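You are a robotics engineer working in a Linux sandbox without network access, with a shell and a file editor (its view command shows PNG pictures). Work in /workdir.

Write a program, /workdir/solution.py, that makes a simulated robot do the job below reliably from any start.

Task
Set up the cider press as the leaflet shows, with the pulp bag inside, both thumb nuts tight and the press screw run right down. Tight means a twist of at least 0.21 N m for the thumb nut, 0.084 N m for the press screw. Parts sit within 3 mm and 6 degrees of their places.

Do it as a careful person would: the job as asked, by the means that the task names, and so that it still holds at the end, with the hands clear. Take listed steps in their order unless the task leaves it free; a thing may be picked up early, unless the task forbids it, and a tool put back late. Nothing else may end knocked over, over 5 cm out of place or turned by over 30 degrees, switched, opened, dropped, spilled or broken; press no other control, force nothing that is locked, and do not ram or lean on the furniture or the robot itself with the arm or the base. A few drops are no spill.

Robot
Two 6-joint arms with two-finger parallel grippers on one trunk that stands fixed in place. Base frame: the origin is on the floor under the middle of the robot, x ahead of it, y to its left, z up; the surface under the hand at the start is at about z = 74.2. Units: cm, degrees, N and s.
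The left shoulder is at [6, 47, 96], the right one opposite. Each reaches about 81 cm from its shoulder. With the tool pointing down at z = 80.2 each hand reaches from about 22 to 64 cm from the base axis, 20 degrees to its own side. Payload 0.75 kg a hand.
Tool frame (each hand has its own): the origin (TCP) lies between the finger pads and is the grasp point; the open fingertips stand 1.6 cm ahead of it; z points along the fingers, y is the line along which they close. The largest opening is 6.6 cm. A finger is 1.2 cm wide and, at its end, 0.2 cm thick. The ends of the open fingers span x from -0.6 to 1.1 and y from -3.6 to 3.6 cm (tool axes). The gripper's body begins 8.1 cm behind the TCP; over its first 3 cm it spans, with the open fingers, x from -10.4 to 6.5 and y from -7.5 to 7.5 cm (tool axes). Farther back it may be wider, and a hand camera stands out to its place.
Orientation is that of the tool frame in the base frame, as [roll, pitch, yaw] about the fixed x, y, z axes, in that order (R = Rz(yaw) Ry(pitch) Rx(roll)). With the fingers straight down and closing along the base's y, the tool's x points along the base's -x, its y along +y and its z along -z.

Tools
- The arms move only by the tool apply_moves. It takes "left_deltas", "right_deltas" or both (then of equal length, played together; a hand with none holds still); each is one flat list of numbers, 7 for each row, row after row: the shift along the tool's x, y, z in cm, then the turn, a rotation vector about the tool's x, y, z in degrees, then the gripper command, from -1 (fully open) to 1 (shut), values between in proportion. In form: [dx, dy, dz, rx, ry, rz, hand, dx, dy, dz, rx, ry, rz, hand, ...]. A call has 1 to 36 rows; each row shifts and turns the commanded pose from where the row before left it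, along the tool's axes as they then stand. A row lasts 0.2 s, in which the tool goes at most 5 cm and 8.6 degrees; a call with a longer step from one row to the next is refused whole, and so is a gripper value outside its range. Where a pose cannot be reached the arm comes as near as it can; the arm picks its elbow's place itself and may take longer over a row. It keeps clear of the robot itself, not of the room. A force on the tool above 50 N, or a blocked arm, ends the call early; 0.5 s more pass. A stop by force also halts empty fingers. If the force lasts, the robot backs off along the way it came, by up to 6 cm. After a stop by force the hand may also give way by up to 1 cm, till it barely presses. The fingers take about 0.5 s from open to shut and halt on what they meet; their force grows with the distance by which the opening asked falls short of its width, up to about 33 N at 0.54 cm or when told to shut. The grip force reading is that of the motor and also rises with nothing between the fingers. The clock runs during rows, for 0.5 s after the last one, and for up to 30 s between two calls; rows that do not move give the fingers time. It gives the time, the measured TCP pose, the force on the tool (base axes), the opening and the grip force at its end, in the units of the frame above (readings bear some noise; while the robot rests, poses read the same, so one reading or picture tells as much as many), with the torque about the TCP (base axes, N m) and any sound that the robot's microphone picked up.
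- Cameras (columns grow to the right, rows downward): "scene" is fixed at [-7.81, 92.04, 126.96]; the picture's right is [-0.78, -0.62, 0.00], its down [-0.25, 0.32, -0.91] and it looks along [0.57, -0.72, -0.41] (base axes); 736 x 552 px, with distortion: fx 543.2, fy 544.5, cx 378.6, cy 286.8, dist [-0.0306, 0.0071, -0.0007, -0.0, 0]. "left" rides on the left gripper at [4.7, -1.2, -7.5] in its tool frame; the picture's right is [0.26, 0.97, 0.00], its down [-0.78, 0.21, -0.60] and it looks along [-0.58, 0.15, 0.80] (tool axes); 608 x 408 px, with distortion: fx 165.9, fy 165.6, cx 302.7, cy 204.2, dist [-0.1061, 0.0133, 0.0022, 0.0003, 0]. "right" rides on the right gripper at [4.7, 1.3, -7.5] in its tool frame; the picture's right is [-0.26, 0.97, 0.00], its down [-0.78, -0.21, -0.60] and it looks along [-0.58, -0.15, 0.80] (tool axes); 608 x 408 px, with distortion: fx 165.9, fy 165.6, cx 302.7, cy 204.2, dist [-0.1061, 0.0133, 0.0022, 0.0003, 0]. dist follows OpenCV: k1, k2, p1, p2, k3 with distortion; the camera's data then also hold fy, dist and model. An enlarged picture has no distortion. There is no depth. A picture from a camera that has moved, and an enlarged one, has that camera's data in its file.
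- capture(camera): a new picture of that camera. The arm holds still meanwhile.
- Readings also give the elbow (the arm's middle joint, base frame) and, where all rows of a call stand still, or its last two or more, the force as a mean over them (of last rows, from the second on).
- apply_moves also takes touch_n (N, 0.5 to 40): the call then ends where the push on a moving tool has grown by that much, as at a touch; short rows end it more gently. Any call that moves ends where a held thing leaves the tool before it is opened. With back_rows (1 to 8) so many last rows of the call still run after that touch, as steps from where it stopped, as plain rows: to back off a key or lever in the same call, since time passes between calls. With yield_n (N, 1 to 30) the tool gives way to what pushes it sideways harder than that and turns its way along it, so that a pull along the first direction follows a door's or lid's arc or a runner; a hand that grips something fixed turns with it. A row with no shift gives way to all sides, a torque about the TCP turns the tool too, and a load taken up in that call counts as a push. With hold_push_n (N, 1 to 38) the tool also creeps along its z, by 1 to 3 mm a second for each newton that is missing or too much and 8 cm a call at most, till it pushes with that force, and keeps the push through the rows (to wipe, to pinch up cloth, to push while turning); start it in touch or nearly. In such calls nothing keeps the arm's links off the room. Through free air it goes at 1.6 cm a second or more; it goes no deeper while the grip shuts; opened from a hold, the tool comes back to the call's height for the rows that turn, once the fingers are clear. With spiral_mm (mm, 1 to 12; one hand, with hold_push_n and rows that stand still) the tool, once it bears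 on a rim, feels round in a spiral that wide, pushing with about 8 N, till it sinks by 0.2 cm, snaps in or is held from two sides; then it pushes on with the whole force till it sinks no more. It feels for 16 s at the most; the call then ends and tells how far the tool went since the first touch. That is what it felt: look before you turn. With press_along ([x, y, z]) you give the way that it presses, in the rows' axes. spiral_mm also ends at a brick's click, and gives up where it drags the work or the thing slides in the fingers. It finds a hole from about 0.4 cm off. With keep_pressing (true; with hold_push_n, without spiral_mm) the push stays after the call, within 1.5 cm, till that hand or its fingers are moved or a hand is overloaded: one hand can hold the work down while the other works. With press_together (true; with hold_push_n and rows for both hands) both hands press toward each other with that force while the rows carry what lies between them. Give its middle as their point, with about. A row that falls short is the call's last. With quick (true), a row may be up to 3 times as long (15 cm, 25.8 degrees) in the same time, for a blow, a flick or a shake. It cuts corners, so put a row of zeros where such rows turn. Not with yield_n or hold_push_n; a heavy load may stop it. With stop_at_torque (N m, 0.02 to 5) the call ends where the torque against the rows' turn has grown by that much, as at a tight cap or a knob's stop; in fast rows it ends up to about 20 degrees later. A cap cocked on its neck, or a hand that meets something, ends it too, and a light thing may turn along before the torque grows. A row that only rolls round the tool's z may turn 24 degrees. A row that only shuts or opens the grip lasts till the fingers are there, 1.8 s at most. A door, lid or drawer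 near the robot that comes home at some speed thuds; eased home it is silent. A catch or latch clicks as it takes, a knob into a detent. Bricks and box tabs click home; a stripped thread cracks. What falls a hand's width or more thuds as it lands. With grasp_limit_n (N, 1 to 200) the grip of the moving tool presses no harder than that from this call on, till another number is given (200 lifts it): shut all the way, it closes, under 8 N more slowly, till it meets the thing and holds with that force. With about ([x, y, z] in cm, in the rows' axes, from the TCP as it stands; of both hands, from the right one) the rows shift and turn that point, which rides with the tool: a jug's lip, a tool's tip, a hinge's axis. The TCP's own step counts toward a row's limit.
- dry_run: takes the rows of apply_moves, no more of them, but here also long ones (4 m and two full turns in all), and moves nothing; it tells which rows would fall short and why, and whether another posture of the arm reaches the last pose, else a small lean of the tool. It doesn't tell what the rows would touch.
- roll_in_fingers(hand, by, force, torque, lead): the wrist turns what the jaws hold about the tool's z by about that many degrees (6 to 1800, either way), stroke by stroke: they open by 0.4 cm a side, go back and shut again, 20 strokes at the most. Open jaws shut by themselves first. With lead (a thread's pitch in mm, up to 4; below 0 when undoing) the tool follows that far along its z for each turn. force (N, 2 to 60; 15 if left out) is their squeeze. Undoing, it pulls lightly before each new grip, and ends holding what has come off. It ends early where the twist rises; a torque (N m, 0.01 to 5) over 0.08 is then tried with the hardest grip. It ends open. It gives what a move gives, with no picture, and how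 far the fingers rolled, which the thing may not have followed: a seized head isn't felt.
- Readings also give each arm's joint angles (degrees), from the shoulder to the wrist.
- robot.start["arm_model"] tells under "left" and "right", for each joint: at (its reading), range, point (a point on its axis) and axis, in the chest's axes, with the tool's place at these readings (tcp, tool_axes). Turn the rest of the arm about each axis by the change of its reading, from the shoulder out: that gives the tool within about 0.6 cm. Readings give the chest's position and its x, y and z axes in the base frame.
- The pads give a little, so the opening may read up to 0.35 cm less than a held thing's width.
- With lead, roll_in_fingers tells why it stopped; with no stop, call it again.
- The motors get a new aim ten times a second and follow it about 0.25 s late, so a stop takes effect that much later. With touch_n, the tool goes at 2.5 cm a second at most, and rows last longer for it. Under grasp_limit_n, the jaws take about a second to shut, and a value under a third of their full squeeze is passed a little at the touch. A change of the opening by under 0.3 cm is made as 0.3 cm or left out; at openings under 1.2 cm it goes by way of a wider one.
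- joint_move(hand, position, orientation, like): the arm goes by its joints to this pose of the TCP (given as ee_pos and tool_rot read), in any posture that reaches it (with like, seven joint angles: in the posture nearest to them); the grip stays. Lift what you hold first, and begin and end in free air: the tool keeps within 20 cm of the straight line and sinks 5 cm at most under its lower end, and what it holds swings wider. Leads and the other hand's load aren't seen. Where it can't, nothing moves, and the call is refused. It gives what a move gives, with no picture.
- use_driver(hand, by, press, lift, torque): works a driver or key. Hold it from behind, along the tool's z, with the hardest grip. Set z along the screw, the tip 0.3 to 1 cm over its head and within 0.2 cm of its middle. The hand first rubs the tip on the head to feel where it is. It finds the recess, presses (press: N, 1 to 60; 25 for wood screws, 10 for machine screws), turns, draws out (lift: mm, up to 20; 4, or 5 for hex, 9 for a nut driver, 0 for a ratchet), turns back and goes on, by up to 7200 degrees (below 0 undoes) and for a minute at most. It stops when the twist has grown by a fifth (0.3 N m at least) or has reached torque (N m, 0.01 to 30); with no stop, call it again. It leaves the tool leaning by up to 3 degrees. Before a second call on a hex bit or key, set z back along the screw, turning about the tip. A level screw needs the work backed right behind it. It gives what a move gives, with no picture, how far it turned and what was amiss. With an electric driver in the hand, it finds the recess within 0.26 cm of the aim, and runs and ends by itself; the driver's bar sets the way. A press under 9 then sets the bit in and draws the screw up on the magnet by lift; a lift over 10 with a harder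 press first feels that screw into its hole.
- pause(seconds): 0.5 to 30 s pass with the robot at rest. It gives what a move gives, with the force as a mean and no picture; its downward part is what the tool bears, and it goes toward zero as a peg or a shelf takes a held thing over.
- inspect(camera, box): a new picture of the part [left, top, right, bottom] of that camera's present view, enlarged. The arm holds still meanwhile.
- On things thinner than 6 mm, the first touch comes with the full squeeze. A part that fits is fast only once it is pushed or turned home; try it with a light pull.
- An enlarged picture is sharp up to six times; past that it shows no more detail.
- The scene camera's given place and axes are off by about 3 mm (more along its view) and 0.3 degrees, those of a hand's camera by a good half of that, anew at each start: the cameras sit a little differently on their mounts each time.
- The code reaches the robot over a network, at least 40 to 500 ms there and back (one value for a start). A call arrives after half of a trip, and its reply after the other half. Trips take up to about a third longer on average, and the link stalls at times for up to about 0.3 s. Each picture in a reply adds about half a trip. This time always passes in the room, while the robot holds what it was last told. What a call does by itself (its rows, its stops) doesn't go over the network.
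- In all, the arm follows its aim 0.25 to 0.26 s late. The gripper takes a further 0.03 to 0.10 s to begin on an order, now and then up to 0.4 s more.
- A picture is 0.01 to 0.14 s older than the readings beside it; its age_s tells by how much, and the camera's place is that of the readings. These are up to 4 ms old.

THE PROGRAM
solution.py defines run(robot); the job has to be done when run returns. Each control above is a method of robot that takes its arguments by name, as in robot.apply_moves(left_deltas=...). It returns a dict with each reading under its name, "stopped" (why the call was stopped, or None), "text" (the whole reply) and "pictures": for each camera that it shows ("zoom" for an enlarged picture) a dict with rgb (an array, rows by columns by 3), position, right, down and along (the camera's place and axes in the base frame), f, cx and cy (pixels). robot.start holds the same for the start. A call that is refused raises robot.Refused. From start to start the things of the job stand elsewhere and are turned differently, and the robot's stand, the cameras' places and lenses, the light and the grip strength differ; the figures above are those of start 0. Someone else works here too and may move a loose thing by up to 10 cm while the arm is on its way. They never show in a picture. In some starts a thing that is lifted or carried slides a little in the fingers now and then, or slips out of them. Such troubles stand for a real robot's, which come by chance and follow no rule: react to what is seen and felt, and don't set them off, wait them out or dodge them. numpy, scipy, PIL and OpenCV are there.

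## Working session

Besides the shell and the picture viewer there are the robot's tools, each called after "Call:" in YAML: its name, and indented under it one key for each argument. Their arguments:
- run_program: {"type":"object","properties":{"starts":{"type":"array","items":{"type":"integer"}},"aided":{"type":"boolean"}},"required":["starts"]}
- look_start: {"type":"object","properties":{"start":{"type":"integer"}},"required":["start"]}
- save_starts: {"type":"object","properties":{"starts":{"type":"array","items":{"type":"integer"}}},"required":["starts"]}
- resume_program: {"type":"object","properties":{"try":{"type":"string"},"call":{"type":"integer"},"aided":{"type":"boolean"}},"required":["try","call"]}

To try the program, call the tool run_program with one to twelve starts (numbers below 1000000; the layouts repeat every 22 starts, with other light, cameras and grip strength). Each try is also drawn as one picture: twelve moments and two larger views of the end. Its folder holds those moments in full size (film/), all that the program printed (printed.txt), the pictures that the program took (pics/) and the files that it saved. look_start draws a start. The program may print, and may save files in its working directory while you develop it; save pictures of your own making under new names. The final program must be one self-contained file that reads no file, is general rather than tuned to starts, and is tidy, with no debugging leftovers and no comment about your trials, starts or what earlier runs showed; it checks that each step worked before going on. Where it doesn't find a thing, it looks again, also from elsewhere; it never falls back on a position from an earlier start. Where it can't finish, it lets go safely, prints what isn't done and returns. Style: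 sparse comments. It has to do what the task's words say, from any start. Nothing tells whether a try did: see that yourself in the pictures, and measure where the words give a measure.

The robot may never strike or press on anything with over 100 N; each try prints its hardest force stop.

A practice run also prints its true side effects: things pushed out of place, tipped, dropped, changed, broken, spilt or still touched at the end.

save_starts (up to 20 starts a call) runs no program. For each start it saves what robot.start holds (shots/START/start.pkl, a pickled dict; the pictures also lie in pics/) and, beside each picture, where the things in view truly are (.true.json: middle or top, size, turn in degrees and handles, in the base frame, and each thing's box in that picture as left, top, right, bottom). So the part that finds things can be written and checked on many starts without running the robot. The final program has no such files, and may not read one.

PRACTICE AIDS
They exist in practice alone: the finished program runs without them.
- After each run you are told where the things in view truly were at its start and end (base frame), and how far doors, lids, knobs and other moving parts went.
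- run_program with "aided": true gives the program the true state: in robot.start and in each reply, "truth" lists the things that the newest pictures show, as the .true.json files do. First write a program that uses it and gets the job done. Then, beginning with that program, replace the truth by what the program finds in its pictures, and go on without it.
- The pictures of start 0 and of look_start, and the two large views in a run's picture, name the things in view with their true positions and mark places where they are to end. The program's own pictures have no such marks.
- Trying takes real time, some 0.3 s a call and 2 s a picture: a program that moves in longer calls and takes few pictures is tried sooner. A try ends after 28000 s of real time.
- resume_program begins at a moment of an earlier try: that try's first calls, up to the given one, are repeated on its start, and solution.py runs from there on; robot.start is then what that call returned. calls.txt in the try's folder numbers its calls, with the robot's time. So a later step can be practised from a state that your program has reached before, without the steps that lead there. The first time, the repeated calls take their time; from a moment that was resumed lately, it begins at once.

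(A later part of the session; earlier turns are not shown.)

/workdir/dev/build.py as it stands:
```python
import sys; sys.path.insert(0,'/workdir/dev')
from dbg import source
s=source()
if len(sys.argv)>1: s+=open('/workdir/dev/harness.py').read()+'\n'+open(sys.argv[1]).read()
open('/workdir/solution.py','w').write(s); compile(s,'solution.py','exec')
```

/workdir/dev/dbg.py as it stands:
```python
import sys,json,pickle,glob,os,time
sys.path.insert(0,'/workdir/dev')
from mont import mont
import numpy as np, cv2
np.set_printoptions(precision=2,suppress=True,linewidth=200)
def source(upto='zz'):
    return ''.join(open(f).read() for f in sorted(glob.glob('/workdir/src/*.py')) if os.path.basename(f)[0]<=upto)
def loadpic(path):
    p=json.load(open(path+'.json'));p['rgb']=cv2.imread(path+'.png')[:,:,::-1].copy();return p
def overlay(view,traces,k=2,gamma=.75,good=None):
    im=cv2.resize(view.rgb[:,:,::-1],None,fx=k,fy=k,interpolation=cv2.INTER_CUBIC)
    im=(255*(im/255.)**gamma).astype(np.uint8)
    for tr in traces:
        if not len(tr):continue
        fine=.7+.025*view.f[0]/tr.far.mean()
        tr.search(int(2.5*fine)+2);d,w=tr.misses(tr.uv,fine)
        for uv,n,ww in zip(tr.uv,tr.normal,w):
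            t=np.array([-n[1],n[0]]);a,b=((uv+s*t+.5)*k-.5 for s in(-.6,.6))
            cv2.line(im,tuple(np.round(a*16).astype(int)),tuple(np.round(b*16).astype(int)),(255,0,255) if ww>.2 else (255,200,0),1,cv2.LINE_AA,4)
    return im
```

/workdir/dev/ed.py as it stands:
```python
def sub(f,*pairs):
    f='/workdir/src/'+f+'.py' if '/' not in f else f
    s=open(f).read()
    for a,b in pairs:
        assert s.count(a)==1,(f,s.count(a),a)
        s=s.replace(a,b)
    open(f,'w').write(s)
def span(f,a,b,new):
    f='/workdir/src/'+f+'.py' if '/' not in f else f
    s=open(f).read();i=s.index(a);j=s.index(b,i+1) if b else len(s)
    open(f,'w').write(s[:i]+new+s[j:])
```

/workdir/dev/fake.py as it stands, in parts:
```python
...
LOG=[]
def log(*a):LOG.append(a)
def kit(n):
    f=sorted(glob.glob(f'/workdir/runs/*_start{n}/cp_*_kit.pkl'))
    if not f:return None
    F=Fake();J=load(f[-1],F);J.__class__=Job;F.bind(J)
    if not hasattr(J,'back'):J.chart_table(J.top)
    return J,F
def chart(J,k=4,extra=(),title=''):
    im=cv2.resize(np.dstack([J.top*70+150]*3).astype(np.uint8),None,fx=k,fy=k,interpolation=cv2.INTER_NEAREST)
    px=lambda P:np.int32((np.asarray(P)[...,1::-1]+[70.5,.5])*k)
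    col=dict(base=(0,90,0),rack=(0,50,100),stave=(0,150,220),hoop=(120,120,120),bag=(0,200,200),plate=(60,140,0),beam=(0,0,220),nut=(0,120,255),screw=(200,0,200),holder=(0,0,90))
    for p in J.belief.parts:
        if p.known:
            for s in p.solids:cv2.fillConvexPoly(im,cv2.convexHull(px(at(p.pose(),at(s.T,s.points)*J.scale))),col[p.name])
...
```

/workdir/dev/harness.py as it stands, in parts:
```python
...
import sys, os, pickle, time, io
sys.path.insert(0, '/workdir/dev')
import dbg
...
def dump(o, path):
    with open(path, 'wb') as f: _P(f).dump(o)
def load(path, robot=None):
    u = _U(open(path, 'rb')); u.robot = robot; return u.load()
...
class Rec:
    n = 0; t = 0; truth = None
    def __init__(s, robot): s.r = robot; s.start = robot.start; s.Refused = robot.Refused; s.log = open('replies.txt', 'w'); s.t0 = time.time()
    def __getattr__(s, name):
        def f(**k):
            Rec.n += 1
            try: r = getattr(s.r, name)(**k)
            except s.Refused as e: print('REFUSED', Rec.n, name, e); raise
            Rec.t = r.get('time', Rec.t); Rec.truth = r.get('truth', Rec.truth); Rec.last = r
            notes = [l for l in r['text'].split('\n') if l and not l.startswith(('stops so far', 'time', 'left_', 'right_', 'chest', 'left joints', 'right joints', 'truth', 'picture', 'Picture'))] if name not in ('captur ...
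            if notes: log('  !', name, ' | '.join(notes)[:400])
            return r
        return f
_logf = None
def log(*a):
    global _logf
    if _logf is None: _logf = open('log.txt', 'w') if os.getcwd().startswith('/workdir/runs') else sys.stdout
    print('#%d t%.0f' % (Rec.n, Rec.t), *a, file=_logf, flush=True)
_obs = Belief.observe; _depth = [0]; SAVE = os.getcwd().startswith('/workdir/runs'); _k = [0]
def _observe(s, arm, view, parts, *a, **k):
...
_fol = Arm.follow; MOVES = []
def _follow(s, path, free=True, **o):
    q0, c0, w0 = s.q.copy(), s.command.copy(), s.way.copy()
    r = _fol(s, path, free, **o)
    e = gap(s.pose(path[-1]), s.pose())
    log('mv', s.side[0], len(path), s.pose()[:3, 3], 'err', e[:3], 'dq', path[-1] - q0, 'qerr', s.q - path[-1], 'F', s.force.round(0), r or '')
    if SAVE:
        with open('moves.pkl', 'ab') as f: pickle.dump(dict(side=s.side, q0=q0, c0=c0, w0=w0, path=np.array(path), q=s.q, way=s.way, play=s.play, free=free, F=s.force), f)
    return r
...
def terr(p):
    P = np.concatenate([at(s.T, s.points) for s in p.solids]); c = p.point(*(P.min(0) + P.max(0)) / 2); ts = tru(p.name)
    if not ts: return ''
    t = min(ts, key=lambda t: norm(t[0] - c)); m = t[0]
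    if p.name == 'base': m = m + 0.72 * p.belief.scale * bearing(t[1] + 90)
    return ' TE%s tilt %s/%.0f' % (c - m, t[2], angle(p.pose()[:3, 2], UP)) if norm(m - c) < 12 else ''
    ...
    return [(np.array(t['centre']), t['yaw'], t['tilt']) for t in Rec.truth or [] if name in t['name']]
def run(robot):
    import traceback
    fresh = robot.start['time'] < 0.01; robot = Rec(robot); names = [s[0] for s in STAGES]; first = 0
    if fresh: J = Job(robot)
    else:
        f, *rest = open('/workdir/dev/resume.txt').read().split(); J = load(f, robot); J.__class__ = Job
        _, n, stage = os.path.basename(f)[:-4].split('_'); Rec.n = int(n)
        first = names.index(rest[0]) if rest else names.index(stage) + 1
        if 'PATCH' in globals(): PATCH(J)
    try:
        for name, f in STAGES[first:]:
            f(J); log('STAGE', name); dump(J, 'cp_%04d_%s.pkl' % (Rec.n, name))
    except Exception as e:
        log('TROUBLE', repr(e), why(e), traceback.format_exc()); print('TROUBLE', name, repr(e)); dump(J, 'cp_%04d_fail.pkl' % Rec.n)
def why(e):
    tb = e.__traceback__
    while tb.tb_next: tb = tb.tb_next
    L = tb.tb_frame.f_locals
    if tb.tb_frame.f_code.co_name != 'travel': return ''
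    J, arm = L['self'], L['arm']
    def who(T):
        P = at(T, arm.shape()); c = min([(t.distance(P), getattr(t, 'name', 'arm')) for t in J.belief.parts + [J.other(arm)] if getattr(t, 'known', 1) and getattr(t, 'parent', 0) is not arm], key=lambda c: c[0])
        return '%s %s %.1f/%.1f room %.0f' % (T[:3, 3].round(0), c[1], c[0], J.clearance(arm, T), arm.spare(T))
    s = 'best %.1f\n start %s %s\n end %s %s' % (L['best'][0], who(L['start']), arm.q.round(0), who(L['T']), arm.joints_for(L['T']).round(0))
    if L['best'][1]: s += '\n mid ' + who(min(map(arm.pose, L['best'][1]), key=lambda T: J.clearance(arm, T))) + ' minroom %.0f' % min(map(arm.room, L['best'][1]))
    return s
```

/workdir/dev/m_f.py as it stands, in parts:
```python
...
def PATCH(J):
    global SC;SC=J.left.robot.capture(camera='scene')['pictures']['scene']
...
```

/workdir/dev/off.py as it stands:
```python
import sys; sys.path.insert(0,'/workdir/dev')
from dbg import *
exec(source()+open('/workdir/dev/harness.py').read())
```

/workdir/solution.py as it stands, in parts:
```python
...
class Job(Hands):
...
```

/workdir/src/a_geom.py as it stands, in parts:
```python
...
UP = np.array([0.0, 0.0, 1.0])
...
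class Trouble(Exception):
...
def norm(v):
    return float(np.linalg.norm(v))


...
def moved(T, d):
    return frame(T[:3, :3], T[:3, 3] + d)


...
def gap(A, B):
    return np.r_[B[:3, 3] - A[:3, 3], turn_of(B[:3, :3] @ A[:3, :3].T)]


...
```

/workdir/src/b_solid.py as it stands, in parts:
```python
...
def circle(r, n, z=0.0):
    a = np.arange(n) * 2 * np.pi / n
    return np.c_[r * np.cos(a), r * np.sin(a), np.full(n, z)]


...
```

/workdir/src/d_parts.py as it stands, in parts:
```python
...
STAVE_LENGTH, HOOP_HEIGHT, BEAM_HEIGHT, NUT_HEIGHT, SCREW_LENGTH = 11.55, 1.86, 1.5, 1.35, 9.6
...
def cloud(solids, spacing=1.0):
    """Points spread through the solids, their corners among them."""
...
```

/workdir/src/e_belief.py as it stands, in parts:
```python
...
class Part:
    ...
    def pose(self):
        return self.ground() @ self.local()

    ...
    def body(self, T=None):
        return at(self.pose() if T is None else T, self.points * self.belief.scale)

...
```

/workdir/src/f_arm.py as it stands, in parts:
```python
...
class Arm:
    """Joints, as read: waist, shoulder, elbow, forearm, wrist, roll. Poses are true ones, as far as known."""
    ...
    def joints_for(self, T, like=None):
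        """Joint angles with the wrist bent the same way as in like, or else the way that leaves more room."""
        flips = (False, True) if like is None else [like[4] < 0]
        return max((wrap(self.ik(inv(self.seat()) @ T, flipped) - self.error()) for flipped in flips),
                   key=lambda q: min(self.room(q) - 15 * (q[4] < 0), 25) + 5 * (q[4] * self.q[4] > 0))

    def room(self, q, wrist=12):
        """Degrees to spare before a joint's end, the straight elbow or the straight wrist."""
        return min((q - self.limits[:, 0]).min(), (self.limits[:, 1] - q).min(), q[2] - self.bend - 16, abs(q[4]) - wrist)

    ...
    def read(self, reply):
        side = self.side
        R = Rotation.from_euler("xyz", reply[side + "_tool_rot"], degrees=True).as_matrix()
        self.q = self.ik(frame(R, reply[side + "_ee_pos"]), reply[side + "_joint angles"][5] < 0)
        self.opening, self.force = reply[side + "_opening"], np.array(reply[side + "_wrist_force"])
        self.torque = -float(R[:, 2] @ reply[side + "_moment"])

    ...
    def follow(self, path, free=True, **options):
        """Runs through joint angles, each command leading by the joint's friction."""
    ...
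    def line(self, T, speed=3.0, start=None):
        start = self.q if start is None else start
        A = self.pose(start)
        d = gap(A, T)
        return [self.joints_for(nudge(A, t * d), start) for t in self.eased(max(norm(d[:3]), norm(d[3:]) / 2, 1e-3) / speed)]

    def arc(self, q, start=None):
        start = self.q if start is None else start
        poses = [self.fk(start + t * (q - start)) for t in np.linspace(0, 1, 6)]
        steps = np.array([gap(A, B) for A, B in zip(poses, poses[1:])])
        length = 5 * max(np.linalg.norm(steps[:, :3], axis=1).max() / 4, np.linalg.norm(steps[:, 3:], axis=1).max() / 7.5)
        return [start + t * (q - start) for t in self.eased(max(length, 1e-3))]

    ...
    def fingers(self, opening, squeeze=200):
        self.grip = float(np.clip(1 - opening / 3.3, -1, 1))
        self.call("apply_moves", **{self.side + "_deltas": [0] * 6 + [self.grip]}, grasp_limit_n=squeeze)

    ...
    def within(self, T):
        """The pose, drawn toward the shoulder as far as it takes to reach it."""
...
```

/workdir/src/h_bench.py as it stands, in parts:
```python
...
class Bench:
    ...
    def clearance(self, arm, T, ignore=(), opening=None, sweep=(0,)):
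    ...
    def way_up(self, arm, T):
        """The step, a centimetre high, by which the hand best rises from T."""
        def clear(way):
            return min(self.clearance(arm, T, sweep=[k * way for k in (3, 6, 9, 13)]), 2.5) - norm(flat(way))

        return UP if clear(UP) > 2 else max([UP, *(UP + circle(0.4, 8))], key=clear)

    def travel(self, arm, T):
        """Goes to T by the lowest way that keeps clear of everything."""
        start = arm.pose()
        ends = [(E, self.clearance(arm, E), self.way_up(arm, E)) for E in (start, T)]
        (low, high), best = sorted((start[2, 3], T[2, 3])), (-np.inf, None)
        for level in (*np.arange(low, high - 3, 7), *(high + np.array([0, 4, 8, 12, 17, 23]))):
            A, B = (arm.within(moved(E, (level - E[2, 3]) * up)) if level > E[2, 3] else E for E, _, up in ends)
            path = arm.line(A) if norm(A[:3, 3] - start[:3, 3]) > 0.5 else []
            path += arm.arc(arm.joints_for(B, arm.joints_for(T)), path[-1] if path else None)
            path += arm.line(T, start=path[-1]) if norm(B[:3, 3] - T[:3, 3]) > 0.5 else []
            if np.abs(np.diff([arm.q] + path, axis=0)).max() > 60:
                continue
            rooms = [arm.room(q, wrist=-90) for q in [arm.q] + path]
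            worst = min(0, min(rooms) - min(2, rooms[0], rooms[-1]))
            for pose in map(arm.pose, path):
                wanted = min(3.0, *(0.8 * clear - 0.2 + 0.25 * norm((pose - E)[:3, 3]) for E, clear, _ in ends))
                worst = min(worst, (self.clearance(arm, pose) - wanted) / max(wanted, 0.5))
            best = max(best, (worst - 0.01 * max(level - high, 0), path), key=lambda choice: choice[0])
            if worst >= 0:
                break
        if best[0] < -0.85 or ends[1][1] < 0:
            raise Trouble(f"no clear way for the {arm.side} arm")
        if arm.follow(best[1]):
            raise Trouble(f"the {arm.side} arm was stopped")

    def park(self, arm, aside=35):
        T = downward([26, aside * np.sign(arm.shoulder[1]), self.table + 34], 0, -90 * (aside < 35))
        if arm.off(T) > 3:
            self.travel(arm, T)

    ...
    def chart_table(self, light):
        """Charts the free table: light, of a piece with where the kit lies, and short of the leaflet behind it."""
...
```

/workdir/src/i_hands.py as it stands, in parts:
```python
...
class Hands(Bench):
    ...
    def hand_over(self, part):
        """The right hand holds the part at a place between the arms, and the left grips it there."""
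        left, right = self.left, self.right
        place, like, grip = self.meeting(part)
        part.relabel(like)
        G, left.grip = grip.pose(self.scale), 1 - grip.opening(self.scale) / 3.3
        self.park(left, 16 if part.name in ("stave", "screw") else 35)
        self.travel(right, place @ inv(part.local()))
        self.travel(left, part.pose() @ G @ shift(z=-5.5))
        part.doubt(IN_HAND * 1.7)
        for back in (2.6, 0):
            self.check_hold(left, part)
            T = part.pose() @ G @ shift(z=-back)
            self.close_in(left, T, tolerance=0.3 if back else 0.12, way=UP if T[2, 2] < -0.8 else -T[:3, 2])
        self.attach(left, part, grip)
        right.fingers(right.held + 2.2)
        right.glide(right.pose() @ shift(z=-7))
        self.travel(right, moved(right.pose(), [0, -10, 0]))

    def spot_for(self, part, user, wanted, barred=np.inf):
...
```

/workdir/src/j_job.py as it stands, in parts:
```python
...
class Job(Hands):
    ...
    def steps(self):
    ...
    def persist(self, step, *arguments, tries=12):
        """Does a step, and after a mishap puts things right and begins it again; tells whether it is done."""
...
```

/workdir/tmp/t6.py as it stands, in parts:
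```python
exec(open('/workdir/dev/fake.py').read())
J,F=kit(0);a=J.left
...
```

```bash
cd /workdir && cat > tmp/e4.py <<'EOF'
import sys; sys.path.insert(0,'/workdir/dev')
from ed import *
H='/workdir/dev/harness.py'
span(H,'def run(robot):','def why(e):','''NAMES = ['cal', 'kit', 'tow'] + ['s%d' % k for k in range(10)] + ['hoop', 'bag', 'plate', 'beam', 'nut0', 'nut1', 'screw', 'end']
SKIP, LAST, DROPS = (), 'end', {}
_search = Bench.search
def _guesses(s, part, sights, *a, _g=Bench.guesses):
    if SAVE: dump((s, part, sights, a, Rec.truth), 'gs_%04d_%s.pkl' % (Rec.n, part.name))
    return _g(s, part, sights, *a)
Bench.guesses = _guesses
def _trial(s, arm, part, T, sights, _t=Bench.trial, seen=[0]):
    if SAVE and seen[0] != Rec.n: seen[0] = Rec.n; dump((s, arm, part, T, sights, Rec.truth), 'tr_%04d_%s.pkl' % (Rec.n, part.name))
    _depth[0] += 1
    try: r = _t(s, arm, part, T, sights)
    finally: _depth[0] -= 1
    log('     ', terr(part)); return r
Bench.trial = _trial
def run(robot):
    fresh = robot.start['time'] < 0.01; robot = Rec(robot); first = 0
    if fresh: J = Job(robot)
    else:
        f, *rest = open('/workdir/dev/resume.txt').read().split(); J = load(f, robot); J.__class__ = Job
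        _, n, stage = os.path.basename(f)[:-4].split('_'); Rec.n = int(n)
        first = NAMES.index(rest[0]) if rest else NAMES.index(stage) + 1
        if 'PATCH' in globals(): PATCH(J)
    for name, step in list(zip(NAMES, J.steps()))[first:NAMES.index(LAST) + 1]:
        if name in SKIP: continue
        Rec.stage = name
        ok = J.persist(*step[1:], **({'tries': TRIES} if 'TRIES' in globals() else {}))
        log('STAGE', name, ok, 'cpu %.0f' % time.process_time()); dump(J, 'cp_%04d_%s.pkl' % (Rec.n, name if ok else 'fail'))
        if not ok: print('FAILED', name); break
''')
sub(H,("""    print('#%d t%.0f' % (Rec.n, Rec.t), *a, file=_logf, flush=True)
""","""    if a[0] == 'MISHAP':
        import traceback
        a = ('MISHAP', repr(a[1]), '>'.join('%s:%d' % (x.name, x.lineno) for x in traceback.extract_tb(a[1].__traceback__)[1:]), why(a[1]))
        if SAVE: dump(sys._getframe(1).f_locals['self'], 'mh_%04d.pkl' % Rec.n)
    print('#%d t%.0f' % (Rec.n, Rec.t), *a, file=_logf, flush=True)
"""),
("    n = 0; t = 0; truth = None","    n = 0; t = 0; truth = None; stage = ''"),
("""    r = _fol(s, path, free, **o)
""","""    plan = DROPS.get(Rec.stage)
    if plan and s.load() and s.grip == 1 and free and norm(gap(s.pose(), s.pose(path[-1]))[:3]) > 2.9:
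        plan[0] -= 1
        if plan[0] <= 0:
            _fol(s, path[:max(1, int(len(path) * (1 + plan.pop(0))))]); part = s.load()[0]
            log('INJECT', part.name, part.body().mean(0) - s.belief.table * UP)
            s.fingers(min(s.held + 2, 6.6)); s.fingers(0); return 'still held'
    r = _fol(s, path, free, **o)
"""))
sub('/workdir/dev/fake.py',("""    if not hasattr(J,'back'):J.chart_table(J.top)
""","""    if not hasattr(J,'back'):J.chart_table(J.top)
    if not hasattr(J,'failures'):
        J.failures,J.friction,J.surveys=dict.fromkeys(J.staves,0),.03,1
        for p in J.belief.parts:
            p.two_ended=p.name in('stave','nut');p.solids=globals()[p.name+'_solids']();p.points=cloud(p.solids)
            if p.name in('stave','screw'):p.period=180
            if p.name=='stave':p.level=STAVE_LENGTH
"""))
EOF
python3 tmp/e4.py; grep -n "screw" bak/src_020/h_bench.py bak/src_020/d_parts.py bak/src_020/g_find.py| head -20; sed -n '/def screw_solids/,/^$/p' bak/src_020/d_parts.py
cat > dev/m_b.py <<'EOF'
N=int(os.getcwd().split('start')[-1].split('_')[0]) if 'start' in os.getcwd() else -1
TRIES=4
EOF
cat > tmp/t3.py <<'EOF'
exec(open('/workdir/dev/fake.py').read())
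import traceback
_r=Arm.roll
def roll(s,to,step=23.5,**o):_r(s,to,step,**o);s.cnt=getattr(s,'cnt',0)+bool(o);return bool(o) and s.cnt%3==0
Arm.roll=roll
for n in map(int,sys.argv[1:]):
    J,F=kit(n);LOG.clear();t0=time.time()
    J.tighten=lambda t:True
    for name,(_,f,*a) in list(zip(NAMES,J.steps()))[2:]:
        try:f(*a)
        except Trouble as e:print('TROUBLE',name,e,[x.name for x in traceback.extract_tb(e.__traceback__)][1:],why(e));break
        if name=='tow':cv2.imwrite(f'/workdir/tmp/c{n:02d}.png',chart(J,3,title=str(n)));print(n,'tow t %.0f cpu %.0f'%(F.t,time.time()-t0),[l[1] for l in LOG if l[0]=='grip'])
    print(n,'t %.0f cpu %.0f'%(F.t,time.time()-t0),' '.join('%s%s%.0f%s'%(l[1][:2],l[2][0].upper(),-l[3],'*'*l[4]) for l in LOG if l[0]=='fetch'),flush=True)
EOF
ls runs/*/cp_*_kit.pkl | awk -F/ '{print $2}' | tr '\n' ' '
```

```text
bak/src_020/h_bench.py:46:        self.screw = Part(belief, "screw", screw_solids(), 1.3, 360, frame(turn([85, 0, 0]), 1.4 * UP))
bak/src_020/h_bench.py:189:        part.put(None, T, [0.7, 0.7, 0.25, 6, 6, 5] if part is self.screw else sigma)
bak/src_020/h_bench.py:233:        for part in (self.beam, self.plate, self.hoop, self.bag, *self.nuts, self.rack, self.screw):
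bak/src_020/h_bench.py:236:        self.pick_out(self.holder, sights, self.screw.point()[:2] + [[-18, -18], [18, 18]])
bak/src_020/d_parts.py:71:def screw_solids():
def screw_solids():
    return [Rod(0.52, -SCREW_LENGTH, -1.09, STEEL), Rod(1.3, -1.09, 1.09, RED, creases=True),
            Rod(0.365, -4.3, 4.3, STEEL, T=frame(turn([0, 90, 0])))]

010_start2 010_start5 010_start9 011_start3 011_start4 012_start0 012_start1 012_start10 012_start11 012_start6 012_start7 012_start8 012_start9 013_start0 013_start2 013_start6 013_start9 014_start1 014_start11 014_start2 014_start6 015_start11 015_start2 015_start6 018_start2 019_start0 019_start1 019_start3 019_start4 019_start5 019_start9 
```

```bash
cd /workdir && export OMP_NUM_THREADS=1 OPENBLAS_NUM_THREADS=1; (timeout 560 python3 tmp/t3.py 0 1 2 3 4 5 > tmp/o1.txt 2>&1 &  timeout 560 python3 tmp/t3.py 6 7 8 9 10 11 > tmp/o2.txt 2>&1; wait); cat tmp/o1.txt tmp/o2.txt | cut -c1-400
```

```text
0 tow t 164 cpu 7 ['nut', 'nut', 'beam', 'plate']
0 t 1234 cpu 36 stR1 stR1 stR1 stR1 stR1 stR1 stR1 stR1 stL0 stL3 hoL1 baL0 plL0 beL2 nuL1 nuL2 scR2
1 tow t 107 cpu 5 ['nut', 'nut']
1 t 1315 cpu 41 stR0 stR0 stR0 stR0 stR1 stR1 stR1 stR2 stR1 stR1 hoL1 baL0 plL0 beL2 nuL1 nuL2 scR1
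2 tow t 106 cpu 6 ['nut', 'nut']
2 t 1244 cpu 35 stR0 stR1 stR0 stR1 stR0 stR2 stR0 stR2 stR1 stR1 hoL2 baL0 plL0 beL1 nuL2 nuL1 scR5
3 tow t 192 cpu 8 ['nut', 'nut', 'beam', 'plate', 'bag']
3 t 1374 cpu 42 stR0 stR1 stR0 stR2 stR0 stR0 stR0 stR0 stR0 stR0 hoL1 baL0 plL1 beL1 nuL2 nuL1 scR2
4 tow t 182 cpu 9 ['nut', 'nut', 'beam', 'plate']
TROUBLE s0 no clear way for the right arm ['fit_stave', 'mount', 'fetch', 'hand_over', 'travel'] best -0.2
 start [ 24. -11.  98.] stave 2.2/2.2 room 35 [ 42.  19. 143. 136.  90.  12.]
 end [ 24. -21.  98.] stave -0.3/-0.3 room 24 [ 20.  15. 154. 113.  99.   9.]
 mid [ 24. -21.  98.] stave -0.3/-0.3 room 24 minroom 23
4 t 226 cpu 10 stR2
5 tow t 139 cpu 8 ['nut', 'nut', 'plate']
TROUBLE s0 no clear way for the right arm ['fit_stave', 'mount', 'fetch', 'hand_over', 'travel'] best -0.0
 start [29. -6. 97.] stave 2.4/2.4 room 40 [ 39.  30. 121. 121.  86.  27.]
 end [ 29. -16.  97.] stave -0.4/-0.4 room 32 [ 24.  25. 133. 107.  94.  24.]
 mid [ 29. -16.  97.] stave -0.4/-0.4 room 32 minroom 32
5 t 184 cpu 10 stR2
6 tow t 102 cpu 5 ['nut', 'nut']
6 t 1268 cpu 38 stR0 stR2 stR0 stR2 stR0 stR2 stR0 stR2 stR0 stR1 hoL1 baL0 plL1 beL2 nuL1 nuL2 scR3
7 tow t 134 cpu 6 ['nut', 'nut', 'beam']
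7 t 1325 cpu 42 stR0 stR2 stR0 stR2 stR0 stR1 stR0 stR2 stR1 stR2 hoL1 baL1 plL1 beL1 nuL1 nuL2 scR1
8 tow t 135 cpu 6 ['nut', 'nut', 'plate']
8 t 1270 cpu 36 stR1 stR1 stR1 stR1 stR1 stR1 stR1 stR1 stR1 stR1 hoL1 baL0 plL0 beL2 nuL1 nuL1 scR2
9 tow t 134 cpu 6 ['nut', 'nut', 'plate']
TROUBLE s5 no clear way for the left arm ['fit_stave', 'mount', 'lower', 'travel'] best -0.9
 start [ 24.  -3. 103.] base 6.4/6.4 room 44 [-68.  17.  79.  -9.  56.  25.]
 end [35.  4. 91.] stave 1.1/1.1 room 22 [-54.  46.  49.  -6.  94. 134.]
 mid [ 31.   0. 100.] base 0.4/0.4 room 25 minroom 9
9 t 570 cpu 22 stR0 stR1 stR0 stR1 stR0 stR1
10 tow t 165 cpu 8 ['nut', 'nut', 'beam', 'plate']
10 t 1346 cpu 45 stR0 stR1 stR0 stR1 stR0 stR1 stR0 stR1 stR0 stR1 hoL1 baL0 plL0 beL1 nuL1 nuL2 scR2
11 tow t 141 cpu 7 ['nut', 'nut', 'plate']
11 t 1298 cpu 40 stR0 stR1 stR0 stR1 stR0 stR1 stR0 stR1 stR0 stR1 hoL1 baL0 plL0 beL2 nuL1 nuL1 scR2
```

```bash
cd /workdir && export OMP_NUM_THREADS=1 OPENBLAS_NUM_THREADS=1; cat > tmp/e5.py <<'EOF'
import sys; sys.path.insert(0,'/workdir/dev')
from ed import *
span('h_bench','    def travel(self, arm, T):','    def park(','''    def routes(self, arm, ends):
        """Ways up, across and down: first the direct ones, from the lowest on, then those that swerve."""
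        (start, _, _), (T, _, _) = ends
        low, high = sorted((start[2, 3], T[2, 3]))
        for aside in (None, *circle(8, 6)):
            for level in (*np.arange(low, high - 3, 7), *(high + np.array([0, 4, 8, 12, 17, 23]))):
                A, B = (arm.within(moved(E, (level - E[2, 3]) * up)) if level > E[2, 3] else E for E, _, up in ends)
                path = [arm.q] + (arm.line(A) if norm(A[:3, 3] - start[:3, 3]) > 0.5 else [])
                q = arm.joints_for(B, arm.joints_for(T))
                if aside is not None:
                    middle = (path[-1] + q) / 2
                    path += arm.arc(arm.joints_for(arm.within(moved(arm.pose(middle), aside)), middle), path[-1])
                path += arm.arc(q, path[-1])
                path += arm.line(T, start=q) if norm(B[:3, 3] - T[:3, 3]) > 0.5 else []
                if np.abs(np.diff(path, axis=0)).max() < 60:
                    yield 0.01 * max(level - high, 0) + 0.3 * (aside is not None), path

    def travel(self, arm, T):
        """Goes to T by the lowest way that keeps clear of everything."""
        ends = [(E, self.clearance(arm, E), self.way_up(arm, E)) for E in (arm.pose(), T)]
        best = (-0.85, None)
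        for cost, path in self.routes(arm, ends) if ends[1][1] > 0 else ():
            rooms = [arm.room(q, wrist=-90) for q in path]
            worst = min(0, min(rooms) - min(2, rooms[0], rooms[-1]))
            for pose in map(arm.pose, path[1:]):
                if worst - cost <= best[0]:
                    break
                wanted = min(3.0, *(min(0.8 * clear, clear) - 0.2 + 0.25 * norm((pose - E)[:3, 3]) for E, clear, _ in ends))
                worst = min(worst, (self.clearance(arm, pose) - wanted) / max(wanted, 0.5))
            best = max(best, (worst - cost, path), key=lambda choice: choice[0])
            if worst >= 0 and best[1] is path or cost >= 0.3 > -best[0]:
                break
        if best[1] is None:
            raise Trouble(f"no clear way for the {arm.side} arm")
        if best[0] < -0.3: log("tight way", best[0])
        if arm.follow(best[1][1:]):
            raise Trouble(f"the {arm.side} arm was stopped")

''')
sub('i_hands',("""        self.travel(right, moved(right.pose(), [0, -10, 0]))
""","""        self.travel(right, max((moved(right.pose(), [0, -10, z]) for z in (0, 4, 8)), key=lambda T: min(self.clearance(right, T), 3)))
"""))
EOF
python3 tmp/e5.py; sed -i "s/,flush=True)/,[round(l[1],2) for l in LOG if l[0]=='tight way'],flush=True)/" tmp/t3.py; (timeout 560 python3 tmp/t3.py 4 5 > tmp/o1.txt 2>&1 &  timeout 560 python3 tmp/t3.py 9 0 > tmp/o2.txt 2>&1; wait); cat tmp/o1.txt tmp/o2.txt | sed 's/np.float64//g' | cut -c1-400
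```

```text
4 tow t 182 cpu 8 ['nut', 'nut', 'beam', 'plate']
4 t 1328 cpu 40 stR2 stR1 stR0 stR1 stR0 stR2 stR1 stR0 stR1 stR0 hoL1 baL0 plL0 beL2 nuL1 nuL1 scR1 [(-0.7)]
5 tow t 139 cpu 7 ['nut', 'nut', 'plate']
5 t 1282 cpu 39 stR2 stR1 stR0 stR1 stR0 stR1 stR0 stR1 stR1 stR1 hoL1 baL0 plL0 beL2 nuL2 nuL1 scR1 [(-0.64)]
9 tow t 134 cpu 7 ['nut', 'nut', 'plate']
9 t 1337 cpu 42 stR0 stR1 stR0 stR1 stR0 stR1 stR0 stR1 stR1 stR1 hoL1 baL0 plL0 beL2 nuL2 nuL1 scR138* scR2 [(-0.61), (-0.46), (-0.45)]
0 tow t 164 cpu 7 ['nut', 'nut', 'beam', 'plate']
0 t 1232 cpu 35 stR1 stR1 stR1 stR1 stR1 stR1 stR1 stR1 stL0 stL3 hoL1 baL0 plL0 beL2 nuL1 nuL2 scR2 [(-0.35)]
```

```bash
cd /workdir && export OMP_NUM_THREADS=1 OPENBLAS_NUM_THREADS=1; python3 - <<'EOF'
import sys; sys.path.insert(0,'/workdir/dev')
from ed import *
H='/workdir/dev/harness.py'
sub(H,("""    if tb.tb_frame.f_code.co_name != 'travel': return ''
""","""    return why2(L) if tb.tb_frame.f_code.co_name == 'travel' else ''
def why2(L):
"""),("who(L['start'])","who(L['ends'][0][0])"),
("    if a[0] == 'MISHAP':","    if a[0] == 'tight way': a = (*a, why2(sys._getframe(1).f_locals))\n    if a[0] == 'MISHAP':"),("    return s\n","    return s.replace('\\n', ';')\n"))
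sub('/workdir/dev/fake.py',("def log(*a):LOG.append(a)","def log(*a):\n    LOG.append(a)\n    if a[0]=='tight way':print(Rec.stage,sys._getframe(2).f_code.co_name,why2(sys._getframe(1).f_locals))"))
sub('/workdir/tmp/t3.py',("        try:f(*a)","        Rec.stage=name\n        try:f(*a)"))
EOF
(timeout 560 python3 tmp/t3.py 4 5 > tmp/o1.txt 2>&1 &  timeout 560 python3 tmp/t3.py 9 0 > tmp/o2.txt 2>&1; wait); cat tmp/o1.txt tmp/o2.txt | sed 's/np.float64//g; s/  */ /g' | cut -c1-400
```

```text
4 tow t 182 cpu 8 ['nut', 'nut', 'beam', 'plate']
s4 hand_over best -0.7; start [ 27. -38. 84.] rack 1.8/1.8 room 34 [ -22. 18. 144. -121. -71. 16.]; end [ 24. -4. 100.] stave 4.2/3.2 room 30 [ 52. 20. 133. 145. 81. 16.]; mid [ 27. -38. 84.] rack 1.8/1.8 room 34 minroom -12
4 t 1328 cpu 39 stR2 stR1 stR0 stR1 stR0 stR2 stR1 stR0 stR1 stR0 hoL1 baL0 plL0 beL2 nuL1 nuL1 scR1 [(-0.7)]
5 tow t 139 cpu 9 ['nut', 'nut', 'plate']
s5 lower best -0.6; start [ 28. 2. 104.] base 2.8/2.8 room 40 [-61. 10. 88. -10. 52. 20.]; end [35. 6. 92.] stave 1.2/1.2 room 32 [-51. 38. 62. -10. 86. 119.]; mid [35. 6. 92.] stave 1.2/1.2 room 32 minroom 12
5 t 1282 cpu 40 stR2 stR1 stR0 stR1 stR0 stR1 stR0 stR1 stR1 stR1 hoL1 baL0 plL0 beL2 nuL2 nuL1 scR1 [(-0.64)]
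9 tow t 134 cpu 7 ['nut', 'nut', 'plate']
s4 lower best -0.6; start [ 24. -3. 103.] base 6.4/6.4 room 44 [-68. 17. 79. -9. 56. 25.]; end [32. 5. 91.] stave 1.1/1.1 room 10 [-59. 42. 57. 2. 94. 165.]; mid [32. 5. 91.] stave 1.1/1.1 room 10 minroom 10
s5 lower best -0.5; start [ 24. -3. 103.] base 6.4/6.4 room 44 [-68. 17. 79. -9. 56. 25.]; end [35. 4. 91.] stave 1.1/1.1 room 22 [-54. 46. 49. -6. 94. 134.]; mid [35. 4. 91.] stave 1.1/1.1 room 22 minroom 14
s9 lower best -0.5; start [ 28. -3. 103.] base 2.2/2.2 room 27 [-67. 30. 55. 1. 79. 12.]; end [39. 13. 91.] stave 1.1/1.1 room 36 [-48. 19. 95. 5. 48. -4.]; mid [39. 13. 91.] stave 1.1/1.1 room 36 minroom 27
9 t 1337 cpu 41 stR0 stR1 stR0 stR1 stR0 stR1 stR0 stR1 stR1 stR1 hoL1 baL0 plL0 beL2 nuL2 nuL1 scR138* scR2 [(-0.61), (-0.46), (-0.45)]
0 tow t 164 cpu 7 ['nut', 'nut', 'beam', 'plate']
s1 lower best -0.3; start [ 28. -3. 104.] stave 8.6/8.6 room 26 [-64. 28. 53. -9. 82. 14.]; end [49. 17. 92.] stave 1.1/1.1 room 33 [-28. 37. 63. -21. 80. 99.]; mid [49. 17. 92.] stave 1.1/1.1 room 33 minroom 5
0 t 1232 cpu 34 stR1 stR1 stR1 stR1 stR1 stR1 stR1 stR1 stL0 stL3 hoL1 baL0 plL0 beL2 nuL1 nuL2 scR2 [(-0.35)]
```

```bash
cd /workdir && export OMP_NUM_THREADS=1 OPENBLAS_NUM_THREADS=1; python3 - <<'EOF'
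import sys; sys.path.insert(0,'/workdir/dev')
from ed import *
sub('h_bench',("min(0.8 * clear, clear) - 0.2 + 0.25 * norm((pose - E)[:3, 3]) for","0.8 * clear - 0.2 + norm((pose - E)[:3, 3] * [0.35, 0.35, 0.1]) for"))
EOF
(timeout 560 python3 tmp/t3.py 4 5 > tmp/o1.txt 2>&1 &  timeout 560 python3 tmp/t3.py 9 0 > tmp/o2.txt 2>&1; wait); cat tmp/o1.txt tmp/o2.txt | sed 's/np.float64//g; s/  */ /g' | cut -c1-300; python3 dev/build.py dev/m_b.py; du -sh runs; df -h . | tail -1
```

```text
4 tow t 182 cpu 8 ['nut', 'nut', 'beam', 'plate']
s4 hand_over best -0.7; start [ 27. -38. 84.] rack 1.8/1.8 room 34 [ -22. 18. 144. -121. -71. 16.]; end [ 24. -4. 100.] stave 4.2/3.2 room 30 [ 52. 20. 133. 145. 81. 16.]; mid [ 27. -38. 84.] rack 1.8/1.8 room 34 minroom -12
4 t 1327 cpu 39 stR2 stR1 stR0 stR1 stR0 stR2 stR1 stR0 stR1 stR0 hoL1 baL0 plL0 beL2 nuL1 nuL1 scR1 [(-0.7)]
5 tow t 139 cpu 8 ['nut', 'nut', 'plate']
s5 lower best -0.4; start [ 28. 2. 104.] base 2.8/2.8 room 40 [-61. 10. 88. -10. 52. 20.]; end [35. 6. 92.] stave 1.2/1.2 room 32 [-51. 38. 62. -10. 86. 119.]; mid [35. 6. 92.] stave 1.2/1.2 room 32 minroom 11
5 t 1282 cpu 41 stR2 stR1 stR0 stR1 stR0 stR1 stR0 stR1 stR1 stR1 hoL1 baL0 plL0 beL2 nuL2 nuL1 scR1 [(-0.43)]
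9 tow t 133 cpu 6 ['nut', 'nut', 'plate']
s4 lower best -0.3; start [ 24. -3. 103.] base 6.4/6.4 room 44 [-68. 17. 79. -9. 56. 25.]; end [32. 5. 91.] stave 1.1/1.1 room 10 [-59. 42. 57. 2. 94. 165.]; mid [32. 5. 91.] stave 1.1/1.1 room 10 minroom 8
s5 lower best -0.5; start [ 24. -3. 103.] base 6.4/6.4 room 44 [-68. 17. 79. -9. 56. 25.]; end [35. 4. 91.] stave 1.1/1.1 room 22 [-54. 46. 49. -6. 94. 134.]; mid [35. 4. 91.] stave 1.1/1.1 room 22 minroom 14
s9 lower best -0.4; start [ 28. -3. 103.] base 2.2/2.2 room 27 [-67. 30. 55. 1. 79. 12.]; end [39. 13. 91.] stave 1.1/1.1 room 36 [-48. 19. 95. 5. 48. -4.]; mid [39. 13. 91.] stave 1.1/1.1 room 36 minroom 27
9 t 1336 cpu 39 stR0 stR1 stR0 stR1 stR0 stR1 stR0 stR1 stR1 stR1 hoL1 baL0 plL0 beL2 nuL2 nuL1 scR138* scR2 [(-0.31), (-0.46), (-0.4)]
0 tow t 163 cpu 7 ['nut', 'nut', 'beam', 'plate']
0 t 1228 cpu 33 stR1 stR1 stR1 stR1 stR1 stR1 stR1 stR1 stL0 stL3 hoL1 baL0 plL0 beL2 nuL1 nuL2 scR2 []
7.5G	runs
/dev/vda        252G  9.0G   73G  11% /
```

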